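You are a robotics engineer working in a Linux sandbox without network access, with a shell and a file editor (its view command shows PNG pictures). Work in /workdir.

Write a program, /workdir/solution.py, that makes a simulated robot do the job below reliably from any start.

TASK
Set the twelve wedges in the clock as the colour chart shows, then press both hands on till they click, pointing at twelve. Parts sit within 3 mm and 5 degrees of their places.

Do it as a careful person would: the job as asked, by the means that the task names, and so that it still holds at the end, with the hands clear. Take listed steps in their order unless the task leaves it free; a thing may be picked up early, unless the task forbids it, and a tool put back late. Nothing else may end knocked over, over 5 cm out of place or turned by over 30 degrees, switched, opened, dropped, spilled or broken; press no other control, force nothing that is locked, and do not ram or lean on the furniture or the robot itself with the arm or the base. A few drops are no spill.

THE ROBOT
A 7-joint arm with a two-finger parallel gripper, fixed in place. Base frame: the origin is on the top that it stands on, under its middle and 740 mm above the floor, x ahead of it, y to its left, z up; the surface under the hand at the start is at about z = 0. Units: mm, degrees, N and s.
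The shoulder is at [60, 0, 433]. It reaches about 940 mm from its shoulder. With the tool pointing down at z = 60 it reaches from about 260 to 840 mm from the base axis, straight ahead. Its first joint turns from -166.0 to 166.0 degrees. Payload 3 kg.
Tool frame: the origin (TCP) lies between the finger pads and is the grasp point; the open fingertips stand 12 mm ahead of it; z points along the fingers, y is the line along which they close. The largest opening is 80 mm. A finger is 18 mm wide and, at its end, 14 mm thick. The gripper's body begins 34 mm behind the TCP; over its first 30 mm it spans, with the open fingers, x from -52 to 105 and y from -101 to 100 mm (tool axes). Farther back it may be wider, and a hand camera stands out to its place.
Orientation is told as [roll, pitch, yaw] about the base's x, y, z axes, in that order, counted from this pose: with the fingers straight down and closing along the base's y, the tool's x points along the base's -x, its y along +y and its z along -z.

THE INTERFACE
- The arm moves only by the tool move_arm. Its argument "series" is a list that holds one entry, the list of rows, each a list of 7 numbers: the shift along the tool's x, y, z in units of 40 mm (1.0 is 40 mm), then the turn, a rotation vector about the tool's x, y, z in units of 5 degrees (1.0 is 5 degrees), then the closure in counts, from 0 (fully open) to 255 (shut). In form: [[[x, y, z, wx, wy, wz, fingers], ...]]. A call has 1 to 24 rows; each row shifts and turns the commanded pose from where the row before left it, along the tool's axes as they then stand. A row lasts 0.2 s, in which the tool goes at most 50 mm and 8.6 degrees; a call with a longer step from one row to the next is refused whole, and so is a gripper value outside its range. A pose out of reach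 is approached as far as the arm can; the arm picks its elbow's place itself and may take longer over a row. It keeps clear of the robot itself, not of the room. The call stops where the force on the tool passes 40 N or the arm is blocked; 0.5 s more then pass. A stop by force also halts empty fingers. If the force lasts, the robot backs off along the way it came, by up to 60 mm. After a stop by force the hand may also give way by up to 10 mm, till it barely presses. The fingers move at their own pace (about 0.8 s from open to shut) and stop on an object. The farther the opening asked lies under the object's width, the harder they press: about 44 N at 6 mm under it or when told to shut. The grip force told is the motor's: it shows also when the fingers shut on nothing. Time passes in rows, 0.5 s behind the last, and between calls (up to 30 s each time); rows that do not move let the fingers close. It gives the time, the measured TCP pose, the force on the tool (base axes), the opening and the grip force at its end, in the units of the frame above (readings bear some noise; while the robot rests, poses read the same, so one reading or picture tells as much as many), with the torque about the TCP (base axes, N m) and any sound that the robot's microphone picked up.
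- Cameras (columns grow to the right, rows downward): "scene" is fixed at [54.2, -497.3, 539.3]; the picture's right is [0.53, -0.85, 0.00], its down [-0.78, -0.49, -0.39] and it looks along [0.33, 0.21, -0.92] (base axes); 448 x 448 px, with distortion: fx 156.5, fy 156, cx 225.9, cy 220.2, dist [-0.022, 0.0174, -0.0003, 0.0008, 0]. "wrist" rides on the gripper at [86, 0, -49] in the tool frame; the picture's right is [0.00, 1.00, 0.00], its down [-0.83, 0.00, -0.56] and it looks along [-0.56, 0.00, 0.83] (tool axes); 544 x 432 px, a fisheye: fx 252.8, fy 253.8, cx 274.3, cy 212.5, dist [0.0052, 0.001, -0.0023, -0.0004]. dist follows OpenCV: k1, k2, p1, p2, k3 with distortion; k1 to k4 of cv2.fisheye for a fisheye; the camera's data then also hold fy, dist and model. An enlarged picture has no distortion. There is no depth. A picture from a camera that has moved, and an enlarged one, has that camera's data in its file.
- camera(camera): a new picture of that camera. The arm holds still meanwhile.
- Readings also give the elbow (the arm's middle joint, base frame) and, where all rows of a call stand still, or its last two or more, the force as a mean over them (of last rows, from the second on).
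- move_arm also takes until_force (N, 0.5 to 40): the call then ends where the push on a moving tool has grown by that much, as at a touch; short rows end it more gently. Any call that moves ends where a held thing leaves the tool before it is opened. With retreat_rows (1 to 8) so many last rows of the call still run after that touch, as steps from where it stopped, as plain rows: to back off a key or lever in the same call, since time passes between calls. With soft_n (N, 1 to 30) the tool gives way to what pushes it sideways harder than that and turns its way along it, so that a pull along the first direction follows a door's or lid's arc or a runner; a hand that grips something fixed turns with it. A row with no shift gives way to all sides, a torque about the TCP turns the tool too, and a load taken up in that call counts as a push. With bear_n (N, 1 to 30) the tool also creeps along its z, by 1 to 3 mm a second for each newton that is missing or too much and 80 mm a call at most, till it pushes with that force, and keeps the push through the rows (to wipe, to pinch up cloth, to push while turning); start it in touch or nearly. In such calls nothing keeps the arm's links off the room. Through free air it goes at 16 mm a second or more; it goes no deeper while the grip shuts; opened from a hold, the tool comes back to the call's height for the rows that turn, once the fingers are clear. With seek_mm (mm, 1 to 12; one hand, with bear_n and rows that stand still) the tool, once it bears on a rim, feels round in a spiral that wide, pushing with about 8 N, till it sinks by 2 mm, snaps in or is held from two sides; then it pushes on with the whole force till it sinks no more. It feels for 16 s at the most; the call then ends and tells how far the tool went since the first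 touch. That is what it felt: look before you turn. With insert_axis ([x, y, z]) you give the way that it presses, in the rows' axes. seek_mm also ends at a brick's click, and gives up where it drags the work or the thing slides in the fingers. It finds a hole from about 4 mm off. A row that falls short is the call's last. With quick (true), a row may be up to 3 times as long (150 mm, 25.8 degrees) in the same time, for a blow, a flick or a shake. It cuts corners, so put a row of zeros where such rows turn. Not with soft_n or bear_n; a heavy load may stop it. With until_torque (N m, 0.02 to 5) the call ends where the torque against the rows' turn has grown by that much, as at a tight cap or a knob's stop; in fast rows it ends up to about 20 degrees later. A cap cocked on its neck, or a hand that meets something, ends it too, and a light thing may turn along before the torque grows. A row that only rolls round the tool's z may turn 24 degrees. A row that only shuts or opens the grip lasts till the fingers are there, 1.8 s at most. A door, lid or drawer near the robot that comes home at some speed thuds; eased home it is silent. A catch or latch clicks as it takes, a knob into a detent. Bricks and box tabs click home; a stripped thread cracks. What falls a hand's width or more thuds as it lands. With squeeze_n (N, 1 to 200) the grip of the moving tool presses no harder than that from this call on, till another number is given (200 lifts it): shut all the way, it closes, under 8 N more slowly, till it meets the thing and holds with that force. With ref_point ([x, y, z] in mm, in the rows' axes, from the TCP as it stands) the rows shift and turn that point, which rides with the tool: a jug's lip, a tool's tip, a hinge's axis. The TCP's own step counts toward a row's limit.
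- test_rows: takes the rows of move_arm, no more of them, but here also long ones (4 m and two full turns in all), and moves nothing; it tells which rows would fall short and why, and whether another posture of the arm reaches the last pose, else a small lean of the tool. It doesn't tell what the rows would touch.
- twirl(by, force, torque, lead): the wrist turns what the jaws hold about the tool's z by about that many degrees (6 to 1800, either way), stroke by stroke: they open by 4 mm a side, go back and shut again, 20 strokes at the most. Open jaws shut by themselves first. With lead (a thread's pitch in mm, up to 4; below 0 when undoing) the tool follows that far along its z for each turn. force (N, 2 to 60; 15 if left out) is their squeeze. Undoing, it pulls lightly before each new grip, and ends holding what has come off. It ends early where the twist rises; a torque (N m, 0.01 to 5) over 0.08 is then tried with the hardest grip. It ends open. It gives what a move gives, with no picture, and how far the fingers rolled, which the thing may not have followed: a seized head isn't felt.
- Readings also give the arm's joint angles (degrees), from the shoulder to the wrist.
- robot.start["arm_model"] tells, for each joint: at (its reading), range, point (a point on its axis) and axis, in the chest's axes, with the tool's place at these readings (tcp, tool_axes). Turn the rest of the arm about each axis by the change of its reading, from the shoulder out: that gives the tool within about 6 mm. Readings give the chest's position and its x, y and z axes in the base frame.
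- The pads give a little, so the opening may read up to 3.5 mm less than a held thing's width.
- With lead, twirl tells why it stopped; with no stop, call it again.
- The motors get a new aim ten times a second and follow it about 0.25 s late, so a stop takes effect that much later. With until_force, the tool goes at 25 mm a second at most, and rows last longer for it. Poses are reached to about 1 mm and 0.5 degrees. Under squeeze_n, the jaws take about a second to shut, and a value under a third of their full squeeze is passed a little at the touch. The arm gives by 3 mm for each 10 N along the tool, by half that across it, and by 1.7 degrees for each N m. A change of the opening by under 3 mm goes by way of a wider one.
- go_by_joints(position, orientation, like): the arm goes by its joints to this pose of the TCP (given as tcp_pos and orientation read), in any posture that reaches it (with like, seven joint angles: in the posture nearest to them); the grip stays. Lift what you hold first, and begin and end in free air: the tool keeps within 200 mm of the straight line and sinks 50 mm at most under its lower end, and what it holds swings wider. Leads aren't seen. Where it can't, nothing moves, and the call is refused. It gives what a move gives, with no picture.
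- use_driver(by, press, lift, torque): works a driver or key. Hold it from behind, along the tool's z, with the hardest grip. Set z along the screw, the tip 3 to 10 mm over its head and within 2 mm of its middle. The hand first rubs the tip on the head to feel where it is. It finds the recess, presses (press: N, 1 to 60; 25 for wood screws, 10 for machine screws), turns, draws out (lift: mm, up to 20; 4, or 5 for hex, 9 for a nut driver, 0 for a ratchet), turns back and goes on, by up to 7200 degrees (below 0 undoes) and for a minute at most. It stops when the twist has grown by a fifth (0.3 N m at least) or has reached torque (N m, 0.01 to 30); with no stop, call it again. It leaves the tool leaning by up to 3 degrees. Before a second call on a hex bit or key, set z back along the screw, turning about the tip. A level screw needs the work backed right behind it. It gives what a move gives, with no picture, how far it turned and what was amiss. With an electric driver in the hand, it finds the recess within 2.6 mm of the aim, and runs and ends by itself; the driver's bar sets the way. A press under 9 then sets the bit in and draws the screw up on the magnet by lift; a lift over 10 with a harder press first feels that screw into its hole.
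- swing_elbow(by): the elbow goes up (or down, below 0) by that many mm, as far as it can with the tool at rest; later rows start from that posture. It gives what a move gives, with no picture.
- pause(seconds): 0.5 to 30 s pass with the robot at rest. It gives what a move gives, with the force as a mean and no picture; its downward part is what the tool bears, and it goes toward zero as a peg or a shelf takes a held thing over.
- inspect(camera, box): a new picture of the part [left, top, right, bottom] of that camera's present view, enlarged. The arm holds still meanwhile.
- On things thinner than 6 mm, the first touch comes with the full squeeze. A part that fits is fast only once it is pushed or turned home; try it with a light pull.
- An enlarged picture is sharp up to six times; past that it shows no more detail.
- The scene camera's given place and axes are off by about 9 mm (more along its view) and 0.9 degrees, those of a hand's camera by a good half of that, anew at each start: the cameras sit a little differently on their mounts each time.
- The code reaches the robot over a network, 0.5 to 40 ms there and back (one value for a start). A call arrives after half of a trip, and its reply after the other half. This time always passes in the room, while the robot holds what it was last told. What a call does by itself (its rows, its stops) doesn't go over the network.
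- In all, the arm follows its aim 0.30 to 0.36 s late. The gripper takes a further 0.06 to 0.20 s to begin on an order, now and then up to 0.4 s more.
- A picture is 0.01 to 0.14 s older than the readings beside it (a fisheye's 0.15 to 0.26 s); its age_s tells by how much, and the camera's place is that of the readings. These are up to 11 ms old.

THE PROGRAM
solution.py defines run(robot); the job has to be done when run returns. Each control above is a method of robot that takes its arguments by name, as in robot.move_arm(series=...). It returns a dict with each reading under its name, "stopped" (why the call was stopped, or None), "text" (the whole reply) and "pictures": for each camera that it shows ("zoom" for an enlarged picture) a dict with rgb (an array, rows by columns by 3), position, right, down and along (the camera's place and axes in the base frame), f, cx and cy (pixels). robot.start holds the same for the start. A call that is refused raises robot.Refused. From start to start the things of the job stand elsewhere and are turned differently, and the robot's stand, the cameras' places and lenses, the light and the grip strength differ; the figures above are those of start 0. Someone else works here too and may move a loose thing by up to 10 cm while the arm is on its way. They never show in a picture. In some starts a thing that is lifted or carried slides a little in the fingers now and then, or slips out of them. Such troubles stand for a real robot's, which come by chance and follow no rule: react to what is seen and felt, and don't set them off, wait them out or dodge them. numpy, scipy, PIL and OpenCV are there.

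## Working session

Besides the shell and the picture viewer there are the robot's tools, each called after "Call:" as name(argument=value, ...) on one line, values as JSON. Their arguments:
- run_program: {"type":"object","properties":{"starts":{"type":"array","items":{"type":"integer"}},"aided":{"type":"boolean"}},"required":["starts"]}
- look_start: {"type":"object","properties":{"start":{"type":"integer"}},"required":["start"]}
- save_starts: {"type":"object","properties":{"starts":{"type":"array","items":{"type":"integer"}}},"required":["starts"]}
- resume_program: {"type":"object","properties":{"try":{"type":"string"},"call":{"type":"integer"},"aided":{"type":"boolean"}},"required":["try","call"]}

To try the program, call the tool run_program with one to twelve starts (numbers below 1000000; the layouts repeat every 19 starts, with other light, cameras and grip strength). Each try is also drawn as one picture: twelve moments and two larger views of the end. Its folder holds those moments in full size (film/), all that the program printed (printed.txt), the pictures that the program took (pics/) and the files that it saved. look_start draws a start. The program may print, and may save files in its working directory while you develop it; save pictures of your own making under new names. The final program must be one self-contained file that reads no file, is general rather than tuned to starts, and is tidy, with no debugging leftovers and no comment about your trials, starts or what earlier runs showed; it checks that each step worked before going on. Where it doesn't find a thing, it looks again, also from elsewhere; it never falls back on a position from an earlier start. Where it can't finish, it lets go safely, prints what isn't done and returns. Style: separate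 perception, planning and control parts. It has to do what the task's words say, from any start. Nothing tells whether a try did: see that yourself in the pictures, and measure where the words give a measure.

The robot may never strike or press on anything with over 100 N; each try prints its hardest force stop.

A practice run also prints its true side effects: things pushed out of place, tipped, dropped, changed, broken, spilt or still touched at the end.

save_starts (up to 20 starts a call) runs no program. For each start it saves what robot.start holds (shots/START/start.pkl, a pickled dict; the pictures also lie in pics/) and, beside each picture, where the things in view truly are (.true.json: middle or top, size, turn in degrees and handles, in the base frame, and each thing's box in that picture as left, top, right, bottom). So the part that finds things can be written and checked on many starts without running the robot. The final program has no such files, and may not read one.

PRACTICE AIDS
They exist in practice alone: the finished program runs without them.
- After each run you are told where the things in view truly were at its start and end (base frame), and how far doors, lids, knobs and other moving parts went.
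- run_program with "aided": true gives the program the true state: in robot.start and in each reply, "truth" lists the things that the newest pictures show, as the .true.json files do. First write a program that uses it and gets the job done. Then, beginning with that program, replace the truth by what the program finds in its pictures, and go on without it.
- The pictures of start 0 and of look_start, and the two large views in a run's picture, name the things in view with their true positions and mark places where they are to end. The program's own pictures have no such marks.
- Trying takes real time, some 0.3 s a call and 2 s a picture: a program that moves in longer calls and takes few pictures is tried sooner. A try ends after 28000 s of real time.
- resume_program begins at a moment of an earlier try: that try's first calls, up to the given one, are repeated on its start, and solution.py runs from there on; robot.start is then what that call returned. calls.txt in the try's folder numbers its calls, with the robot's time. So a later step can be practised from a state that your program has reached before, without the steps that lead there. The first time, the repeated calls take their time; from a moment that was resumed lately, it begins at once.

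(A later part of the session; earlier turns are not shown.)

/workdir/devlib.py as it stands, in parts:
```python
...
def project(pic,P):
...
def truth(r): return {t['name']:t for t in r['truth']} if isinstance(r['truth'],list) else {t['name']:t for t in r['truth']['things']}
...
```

View /workdir/v/a1.png

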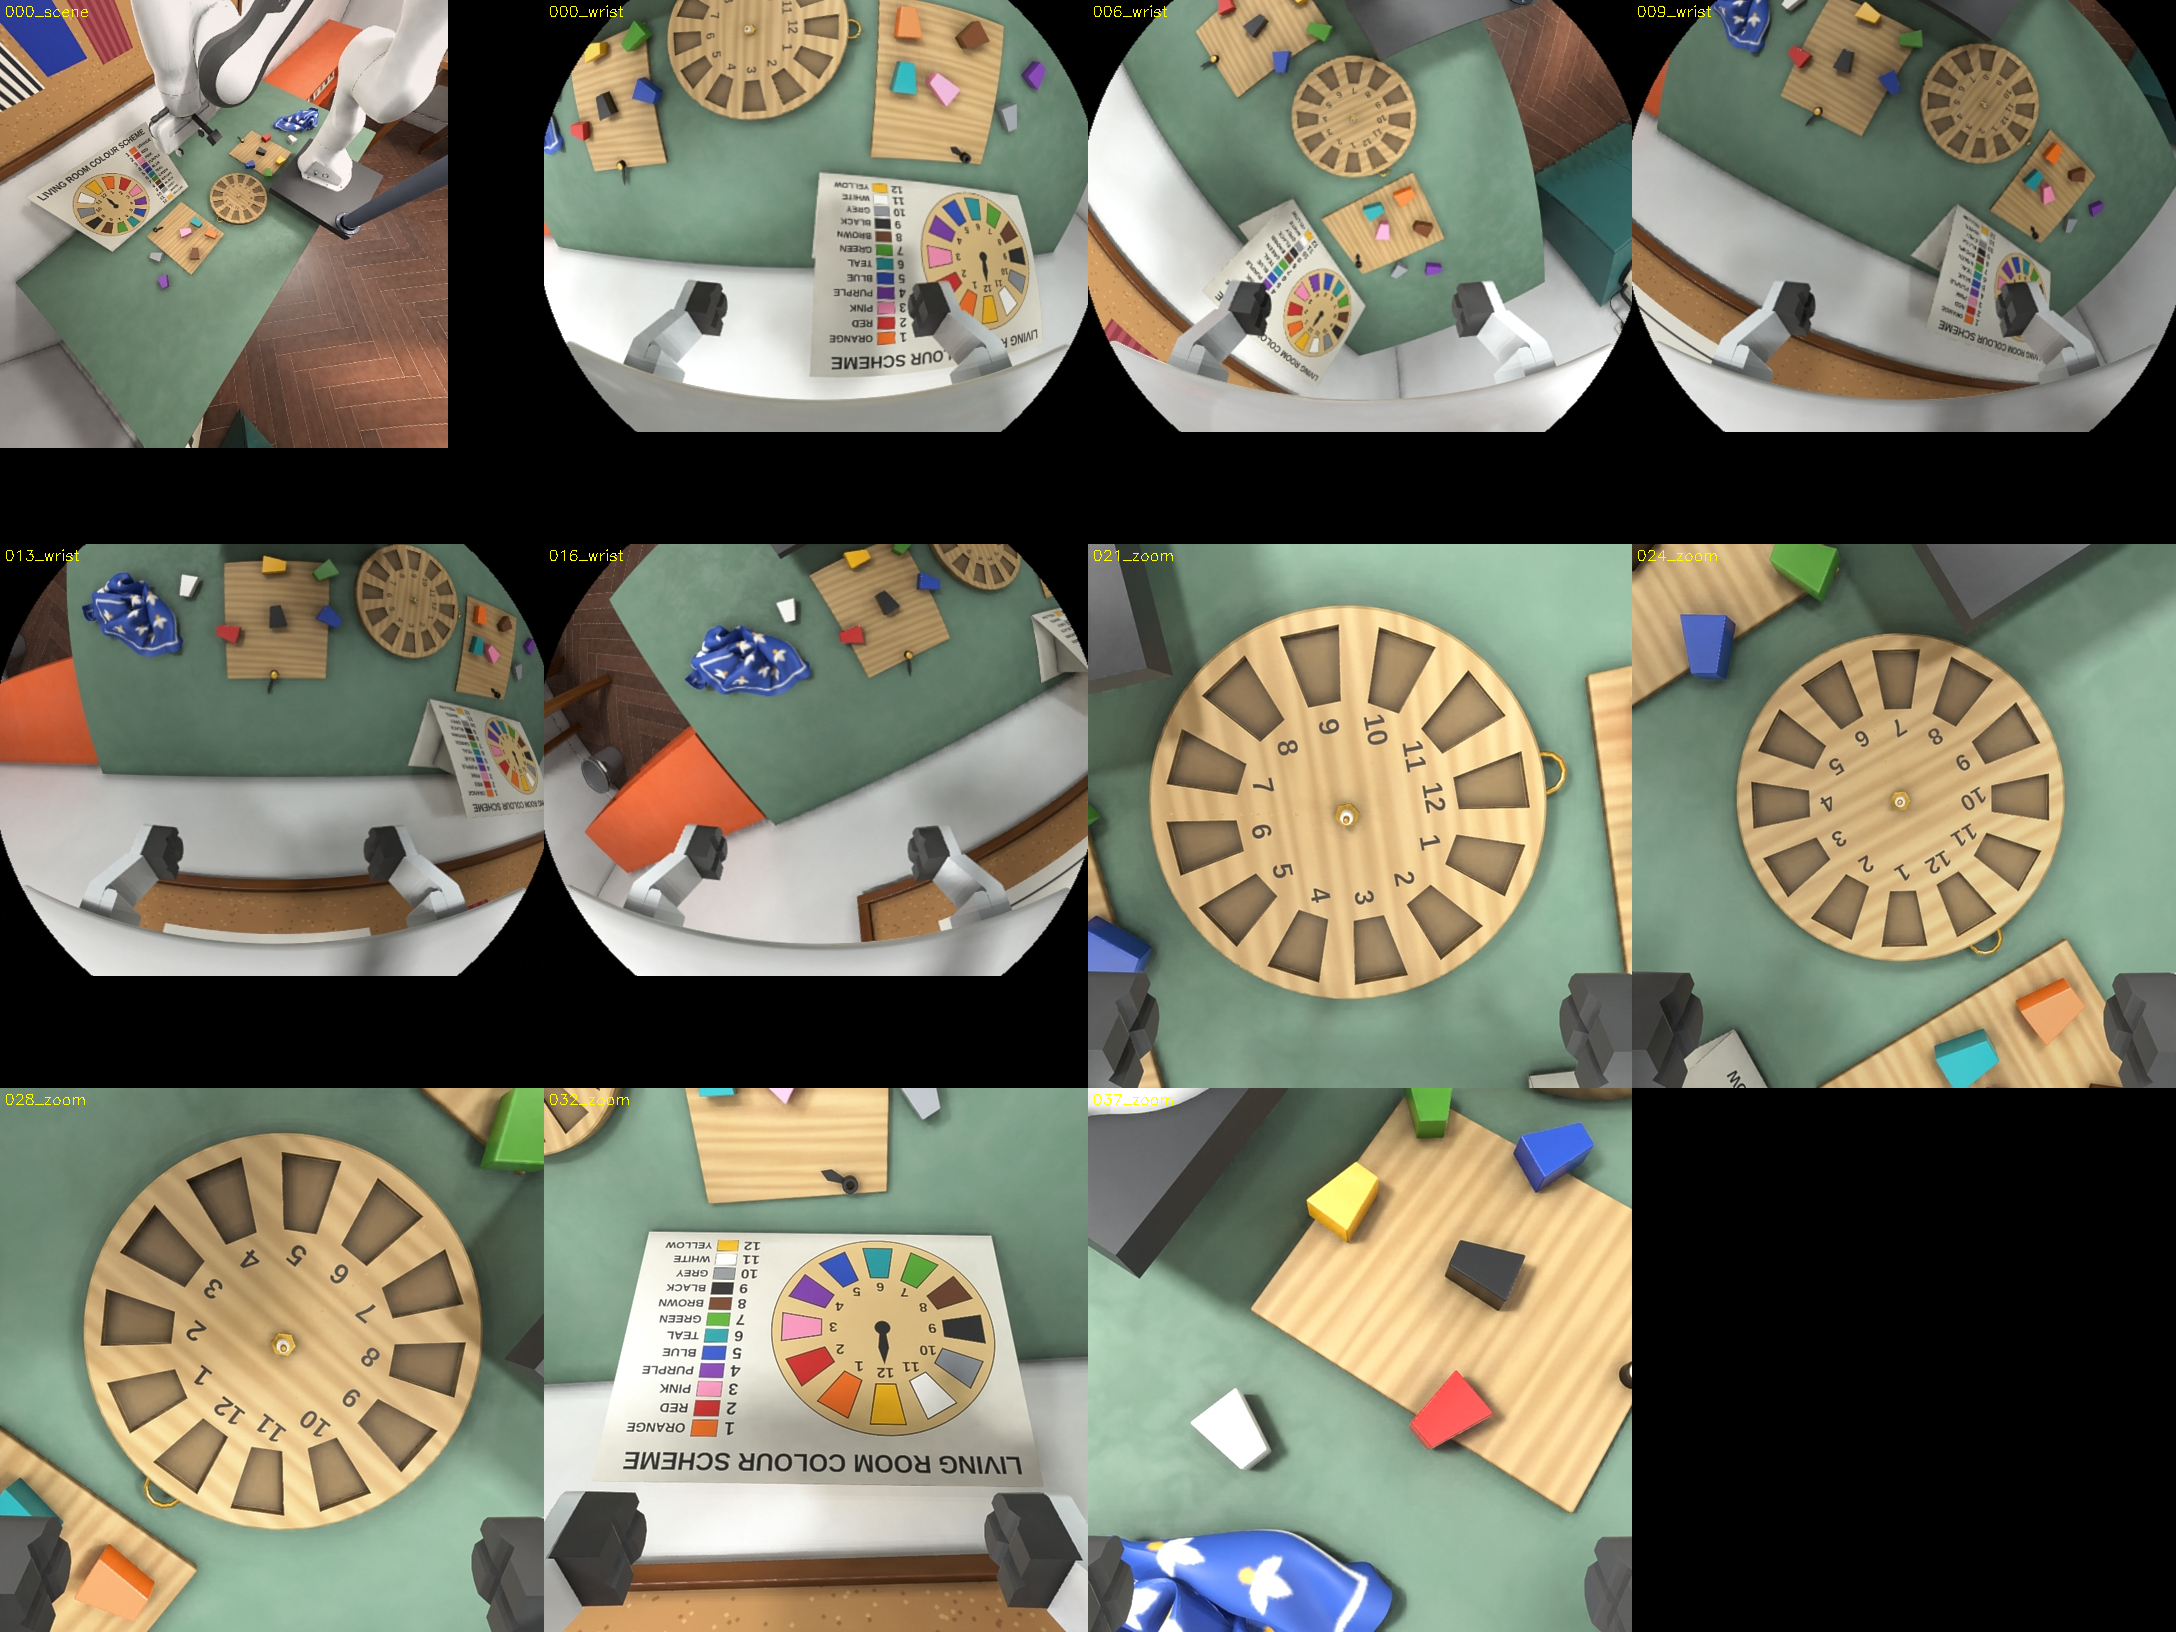

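View /workdir/v/a9.png

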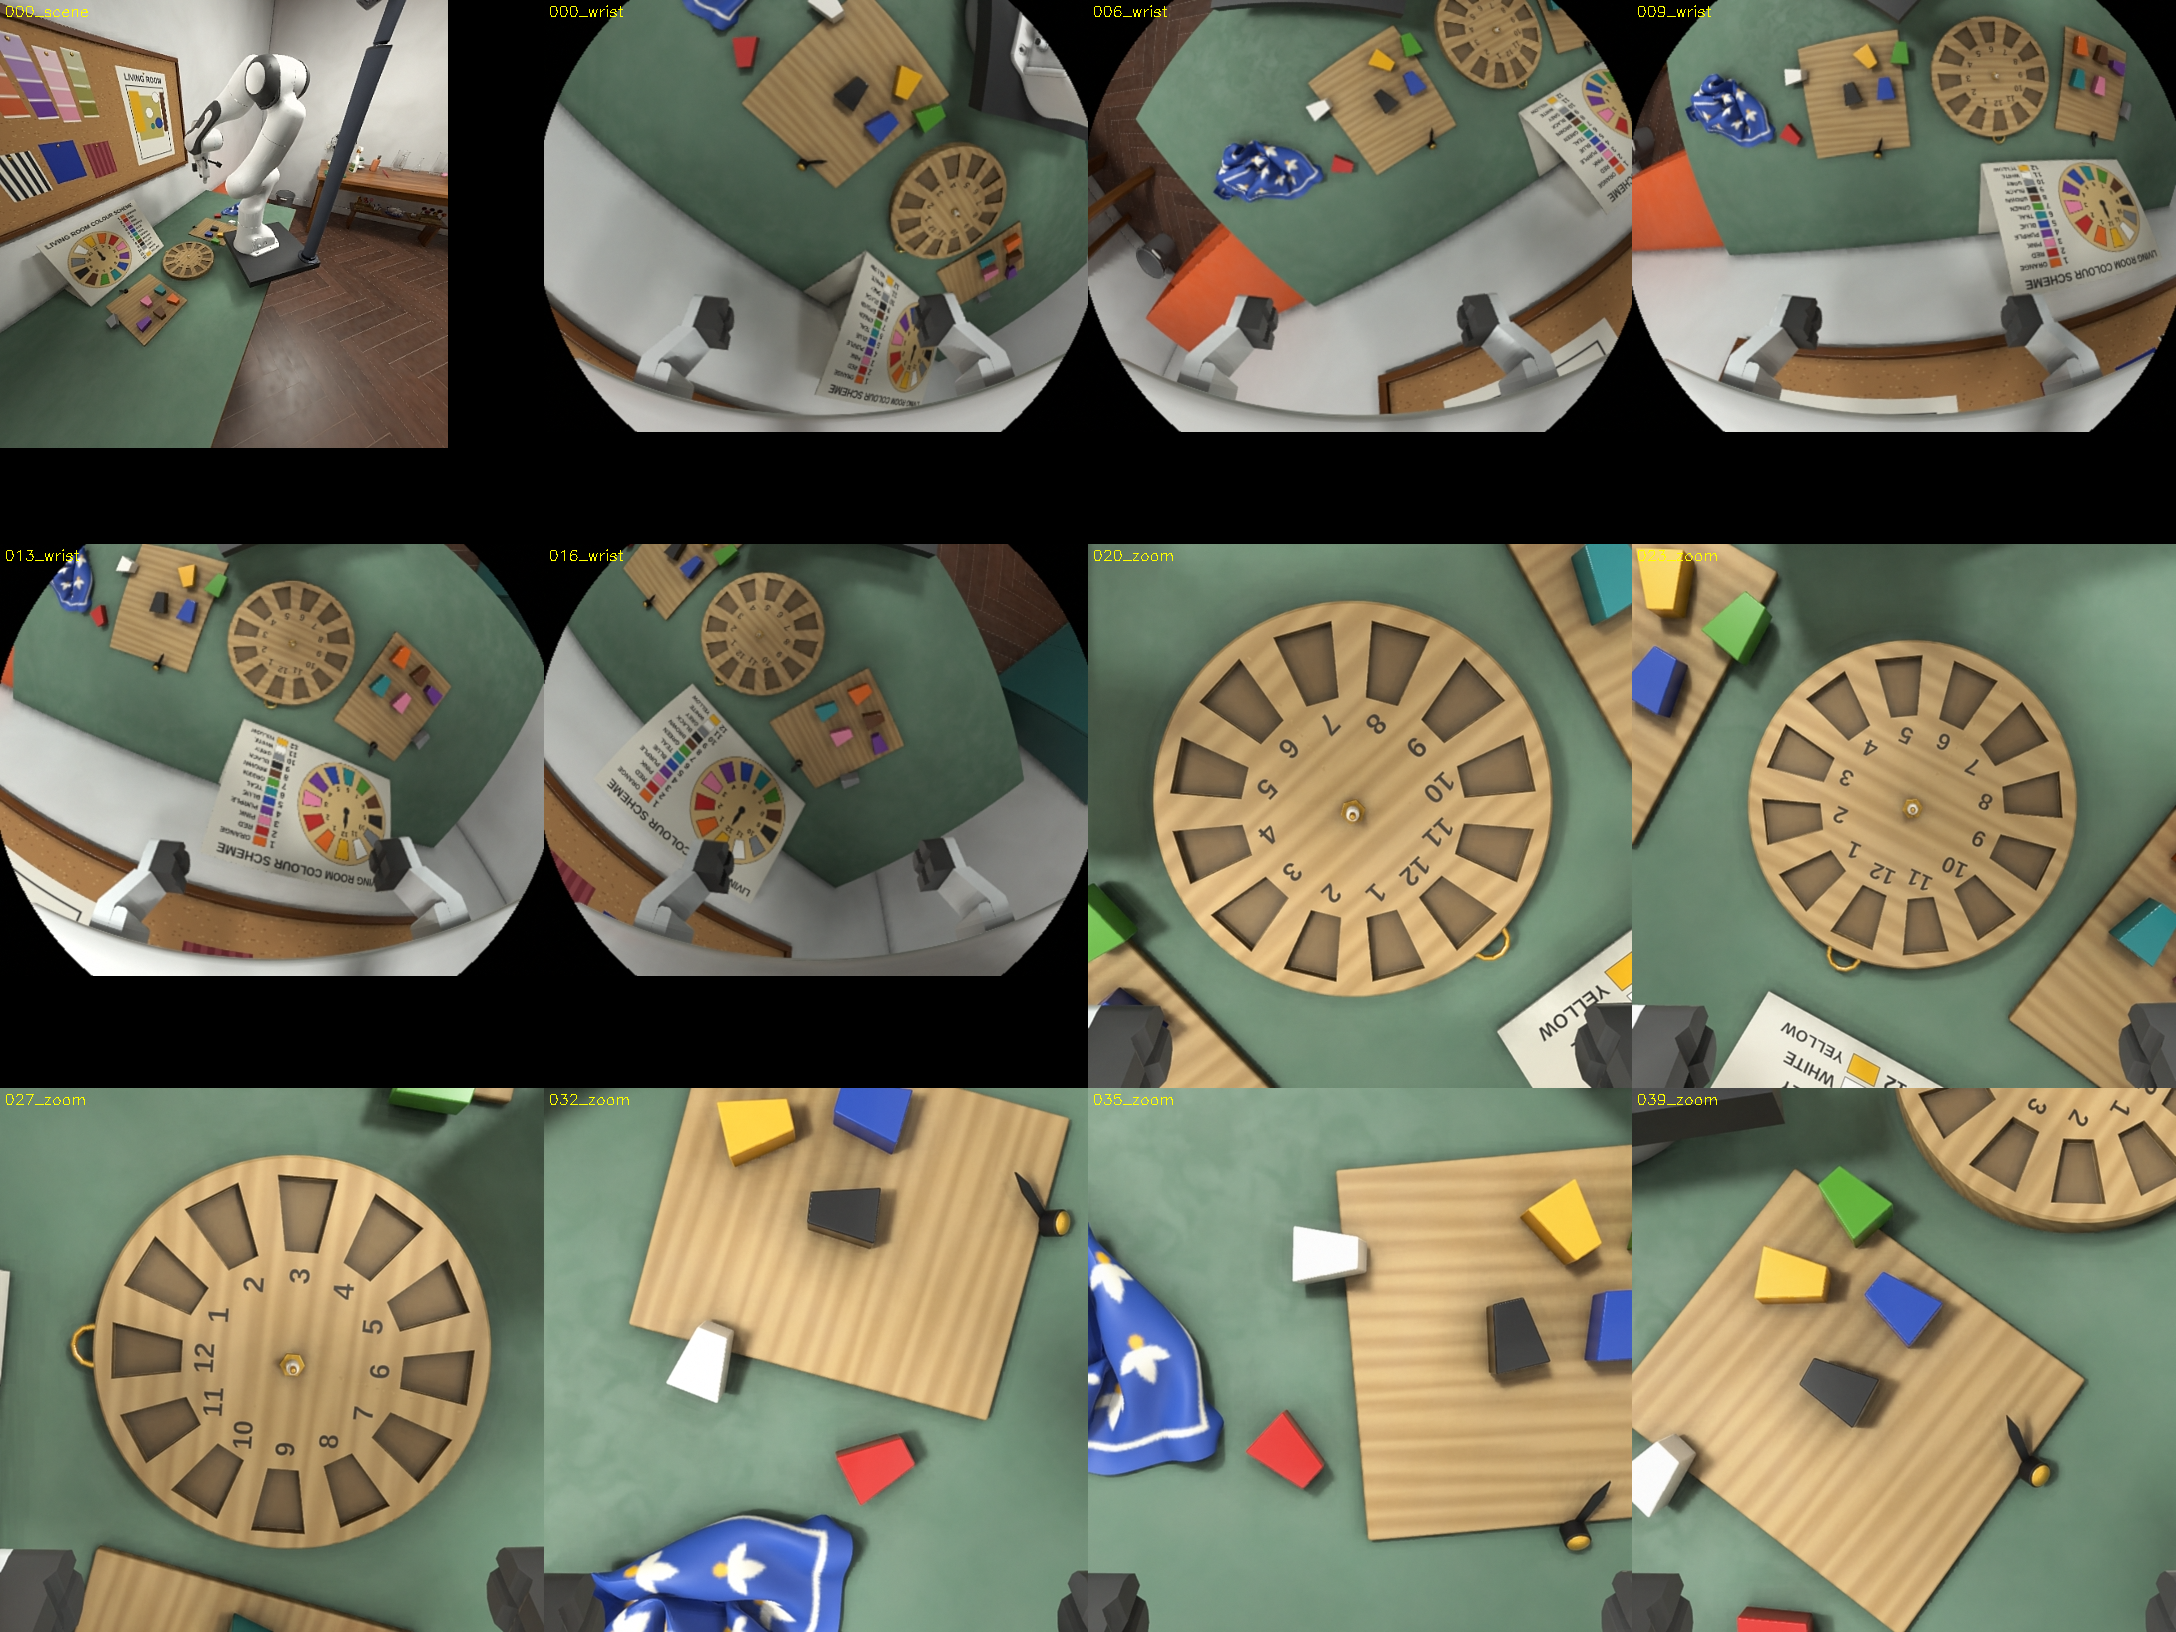

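```bash
cd /workdir; python3 - <<'E'
import json,glob,numpy as np
for s in range(19):
    T={}
    for f in glob.glob(f'shots/{s}/pics/*.true.json'):
        for t in json.load(open(f))['things']: T[t['name']]=t
    import pickle
    st=pickle.load(open(f'shots/{s}/start.pkl','rb'))
    d=T['clock dial']; a=np.radians(d['yaw']+90); c=np.array(d['centre'][:2])-10*np.array([np.cos(a),np.sin(a)])
    ch=T.get('colour chart')
    print(s,'tcp',np.round(st['tcp_pos']),st['orientation'][2],'dial',np.round(c),round(d['yaw']+90),'chart',ch and (ch['centre'][:2],ch['yaw']),'n',len(T), [ (n,t['centre'][:2],t['yaw']) for n,t in T.items() if 'board' in n])
E
```

```text
0 tcp [ 293. -325.  285.] 0.0 dial [ 300. -213.] -6 chart None n 16 [('wedge board', [315.0, -495.0], -90.0)]
1 tcp [378. 379. 324.] 0.0 dial [246. 289.] 90 chart ([580.0, 582.0], -94.0) n 16 []
2 tcp [ 393. -284.  305.] 0.1 dial [315. -15.] 0 chart None n 16 [('wedge board', [318.0, -287.0], -87.0)]
3 tcp [452.  94. 335.] 0.0 dial [347. 201.] -51 chart None n 16 [('wedge board', [692.0, 238.0], -134.0)]
4 tcp [512. 227. 292.] 0.0 dial [282. 274.] 10 chart ([590.0, 503.0], -88.0) n 16 []
5 tcp [557. -55. 251.] 0.0 dial [315. 185.] 0 chart None n 15 [('wedge board', [314.0, -103.0], -81.0)]
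6 tcp [174. 388. 332.] 0.1 dial [228. 299.] -1 chart None n 16 [('wedge board', [315.0, 565.0], -90.0)]
7 tcp [484. -28. 280.] -0.1 dial [376.  42.] 232 chart ([799.0, -16.0], -141.0) n 16 []
8 tcp [ 414. -277.  299.] 0.0 dial [315. 185.] 0 chart None n 16 []
9 tcp [ 195. -336.  340.] 0.0 dial [348. -78.] -41 chart None n 16 [('wedge board', [153.0, -292.0], -136.0)]
10 tcp [ 469. -125.  309.] 0.0 dial [ 257. -200.] 182 chart ([579.0, -54.0], -93.0) n 16 []
11 tcp [485.   4. 284.] 0.0 dial [492. -89.] 49 chart ([576.0, 265.0], -44.0) n 16 []
12 tcp [ 447. -243.  326.] 0.0 dial [280. 181.] 176 chart None n 16 [('wedge board', [314.0, -86.0], -91.0)]
13 tcp [ 430. -224.  301.] 0.0 dial [ 275. -210.] 179 chart ([566.0, 53.0], -89.0) n 16 []
14 tcp [264. 347. 250.] 0.0 dial [296. 180.] -4 chart None n 16 [('wedge board', [315.0, 465.0], -90.0)]
15 tcp [450. 181. 291.] 0.0 dial [310. 190.] -3 chart ([583.0, 390.0], -89.0) n 16 []
16 tcp [473. 109. 271.] 0.0 dial [314. 192.] 0 chart None n 16 [('wedge board', [315.0, -95.0], -90.0)]
17 tcp [  71. -383.  321.] 0.0 dial [ 287. -420.] -9 chart None n 15 []
18 tcp [ 399. -239.  282.] 0.0 dial [303. 174.] 0 chart None n 16 [('wedge board', [315.0, -95.0], -90.0)]
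```

```bash
cd /workdir
python3 - <<'E'
import pickle,numpy as np,cv2
from devlib import *
names='orange red pink purple blue teal green brown black grey white yellow'.split()
np.set_printoptions(linewidth=200,suppress=True,precision=2)
allv={n:[] for n in names+['wood']}
for s in (1,3,4,8,9,11,14,17):
    L=pickle.load(open(f'runs/012_start{s}/log.pkl','rb')); T=pickle.load(open(f'runs/012_start{s}/truth.pkl','rb'))
    st=L[0][1]; print(s,'scene cam',np.round(st['pictures']['scene']['position']),end=' table: ')
    for tag,r in L:
        if tag not in('parts','dial'): continue
        p=r['pictures']['zoom']; im=cv2.blur(p['rgb'].astype(np.float32),(5,5))
        lg=np.log(im+4); tab=(lg[...,1]-lg[...,0]>.1)&(lg[...,1]-lg[...,2]>.05)&(lg[...,1]-lg[...,0]<.5)&(lg[...,1]-lg[...,2]<.5)
        t=np.median(im[tab],0); 
        if tag=='dial' or np.random.rand()<.2: print(np.round(t).astype(int),end='')
        w=(lg[...,0]-lg[...,1]>.08)&(lg[...,0]-lg[...,1]<.35)&(lg[...,1]-lg[...,2]>.2)&(lg[...,1]-lg[...,2]<.6)
        if w.mean()>.05: allv['wood'].append(np.log(np.median(im[w],0)+4)-np.log(t+4))
        for n in names:
            k=T.get(n+' wedge')
            if not k: continue
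            u=project(p,np.array(k['centre'])+[0,0,11])[0].astype(int)
            if (u>30).all() and u[0]<500 and u[1]<400: allv[n].append(lg[u[1],u[0]]-np.log(t+4))
    print()
for n,v in allv.items():
    v=np.array(v); f=np.c_[v[:,0]-v[:,1],v[:,2]-v[:,1],v.mean(1)]
    print(n,len(v),'med',np.median(f,0),'p5',np.percentile(f,5,0),'p95',np.percentile(f,95,0))
for s in range(19): print(np.round(pickle.load(open(f'shots/{s}/start.pkl','rb'))['pictures']['scene']['position']),end=' ')
E
```

```text
1 scene cam [ 53. 646. 699.] table: [125 154 132][120 147 128][111 138 118][109 138 117][124 156 134]
3 scene cam [400. 642. 701.] table: [111 132 111][128 151 129][118 141 119][109 134 113]
4 scene cam [ 397. -640.  704.] table: [131 158 132][138 165 139][115 138 115][107 128 106][123 147 123][129 156 131]
8 scene cam [  55. -642.  703.] table: [109 132 108][115 139 114][110 132 109][156 182 157][108 130 107]
9 scene cam [396. 640. 704.] table: [103 127 106][102 127 105][ 99 122 101][125 153 130][107 134 111]
11 scene cam [ 54. 490. 544.] table: [100 125 107][109 137 117][ 98 124 106][131 164 142][107 136 117][ 99 126 108]
14 scene cam [ 222. -641.  702.] table: [106 130 108][109 133 111][ 97 120 100][119 148 126]
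17 scene cam [ 220. -646.  538.] table: [100 128 110][107 137 118][100 128 110][117 150 130]
orange 19 med [ 0.66 -0.29  0.25] p5 [ 0.42 -0.56  0.02] p95 [ 0.9  -0.12  0.46]
red 19 med [ 1.08  0.1  -0.15] p5 [ 0.84  0.09 -0.24] p95 [1.36 0.14 0.12]
pink 30 med [0.53 0.31 0.57] p5 [0.3  0.26 0.45] p95 [0.7  0.35 0.69]
purple 18 med [0.74 0.95 0.09] p5 [ 0.48  0.63 -0.21] p95 [0.98 1.24 0.32]
blue 25 med [-0.06  0.77  0.  ] p5 [-0.26  0.66 -0.22] p95 [0.01 0.89 0.2 ]
teal 23 med [-0.58  0.18  0.09] p5 [-0.97  0.17 -0.04] p95 [-0.25  0.19  0.32]
green 23 med [-0.26 -0.57 -0.01] p5 [-0.47 -1.18 -0.46] p95 [-0.07 -0.24  0.43]
brown 27 med [ 0.56 -0.09 -0.14] p5 [ 0.39 -0.25 -0.4 ] p95 [0.66 0.07 0.25]
black 30 med [ 0.2   0.15 -0.39] p5 [ 0.17  0.12 -0.76] p95 [0.22 0.17 0.04]
grey 22 med [0.19 0.17 0.34] p5 [0.18 0.15 0.18] p95 [0.21 0.18 0.42]
white 16 med [0.2  0.14 0.56] p5 [0.15 0.12 0.42] p95 [0.22 0.16 0.65]
yellow 30 med [ 0.24 -0.49  0.35] p5 [ 0.18 -0.88  0.07] p95 [0.41 0.01 0.74]
wood 104 med [ 0.38 -0.18  0.24] p5 [ 0.35 -0.2   0.1 ] p95 [ 0.4  -0.15  0.4 ]
[  54. -497.  539.] [ 53. 646. 699.] [ 219. -641.  541.] [400. 642. 701.] [ 397. -640.  704.] [ 401. -490.  543.] [398. 645. 699.] [  56. -493.  542.] [  55. -642.  703.] [396. 640. 704.] [  55. -644.  541.] [ 54. 490. 544.] [ 223. -492.  542.] [  56. -497.  540.] [ 222. -641.  702.] [219. 644. 700.] [ 399. -642.  701.] [ 220. -646.  538.] [396. 644. 701.] 
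```

```bash
mkdir -p /workdir/src; cd /workdir; python3 - <<'E'
import pickle,numpy as np
L=pickle.load(open('runs/012_start1/log.pkl','rb'))
st=L[0][1]
print({k:v for k,v in st['pictures']['wrist'].items() if k!='rgb'})
print(st['arm_model']); print(st['chest position'],st['chest axes'])
for tag,r in L[1:3]: print(tag,{k:v for k,v in r.items() if k not in('pictures','truth','text')}); print(r['text'][:700])
z=[r for t,r in L if t=='dial'][0]; print({k:v for k,v in z['pictures']['zoom'].items() if k!='rgb'}, list(z['pictures']))
E
cat runs/008_start0/calls.txt | cut -c1-160 | sed -n 1,12p; ls runs/008_start0/pics | grep png | tr '\n' ' '
```

```text
{'position': array([291.4, 379.2, 372. ]), 'right': array([-1.0e-04,  1.0e+00, -2.5e-03]), 'down': array([0.8263, 0.0014, 0.5632]), 'along': array([ 0.5632, -0.002 , -0.8263]), 'f': 252.8, 'cx': 274.3, 'cy': 212.5, 'fy': 253.8, 'dist': array([ 0.0052,  0.001 , -0.0023, -0.0004]), 'model': 'fisheye', 'age_s': 0.235}
{'at': [49.83, -0.38, 0.17, 136.33, 0.0, 44.05, 49.98], 'range': [[-164.0, 164.0], [-99.0, 99.0], [-164.0, 164.0], [6.0, 174.0], [-164.0, 164.0], [-33.0, 179.0], [-209.0, 119.0]], 'point': [[60.0, 0.0, 0.0], [60.0, 0.0, 0.0], [58.7, -1.6, 316.0], [111.7, 61.6, 316.6], [321.4, 311.6, 97.9], [321.4, 311.6, 97.9], [378.0, 379.0, -9.1]], 'axis': [[0.0, 0.0, 1.0], [-0.7642, 0.645, 0.0], [-0.0043, -0.005, 1.0], [-0.7661, 0.6427, 0.0], [0.4469, 0.5327, -0.7187], [-0.7661, 0.6427, 0.0], [0.0, -0.0001, -1.0]], 'slides': [False, False, False, False, False, False, False], 'tcp': [377.9, 379.0, -109.1], 'tool_axes': [[-1.0, -0.0004, 0.0], [-0.0004, 1.0, -0.0001], [0.0, -0.0001, -1.0]]}
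[0.1, 0.0, 433.1] [[1.0, 0.0004, 0.0], [-0.0004, 1.0, 0.0], [0.0, 0.0, 1.0]]
pose {'stopped': None, 'clock': 5.4, 'tcp_pos': [232.0, 305.1, 479.8], 'orientation': [0.0, 5.0, 60.5], 'contact_force': [0.2, 1.6, -0.1], 'mean force': [-0.04, 0.1, -0.08], 'wrist_torque': [-0.01, 0.01, -0.01], 'finger_gap': 80.0, 'gripper_force': 0.0, 'joint angles': [58.8, -34.2, 1.5, 143.2, 0.8, 76.0, -0.7], 'elbow': [-0.5, -92.5, 738.0], 'chest position': [0.1, 0.0, 433.1], 'chest axes': [[1.0, 0.0, 0.0], [0.0, 1.0, 0.0], [0.0, 0.0, 1.0]]}
clock: 5.4
tcp_pos: [232.0, 305.1, 479.8]
orientation: [0.0, 5.0, 60.5]
contact_force: [0.2, 1.6, -0.1]
mean force: [-0.04, 0.1, -0.08]
wrist_torque: [-0.01, 0.01, -0.01]
finger_gap: 80.0
gripper_force: 0.0
joint angles: [58.8, -34.2, 1.5, 143.2, 0.8, 76.0, -0.7]
elbow: [-0.5, -92.5, 738.0]
chest position: [0.1, 0.0, 433.1]
chest axes: [[1.0, 0.0, 0.0], [0.0, 1.0, 0.0], [0.0, 0.0, 1.0]]
survey {'stopped': None, 'taken': ''}
taken
{'position': array([194.7, 309.8, 350.2]), 'right': array([ 0.2036,  0.979 , -0.0024]), 'down': array([ 0.9664, -0.2005,  0.1609]), 'along': array([ 0.1571, -0.0351, -0.987 ]), 'f': 514.7, 'cx': 272.6, 'cy': 273.1, 'age_s': 0.208} ['zoom']
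1 2.9 s go_by_joints
2 3.9 s move_arm
3 5.1 s move_arm
4 6.1 s pause
5 6.1 s inspect
6 7.5 s move_arm
7 8.6 s move_arm
8 9.6 s move_arm
9 11.4 s move_arm
10 12.4 s pause
11 12.4 s inspect
12 14.1 s move_arm
000_scene.png 000_wrist.png 006_zoom.png 013_zoom.png 016_zoom.png 025_zoom.png 028_zoom.png 033_zoom.png 042_zoom.png 045_zoom.png 049_zoom.png 057_zoom.png 066_zoom.png 070_zoom.png 
```

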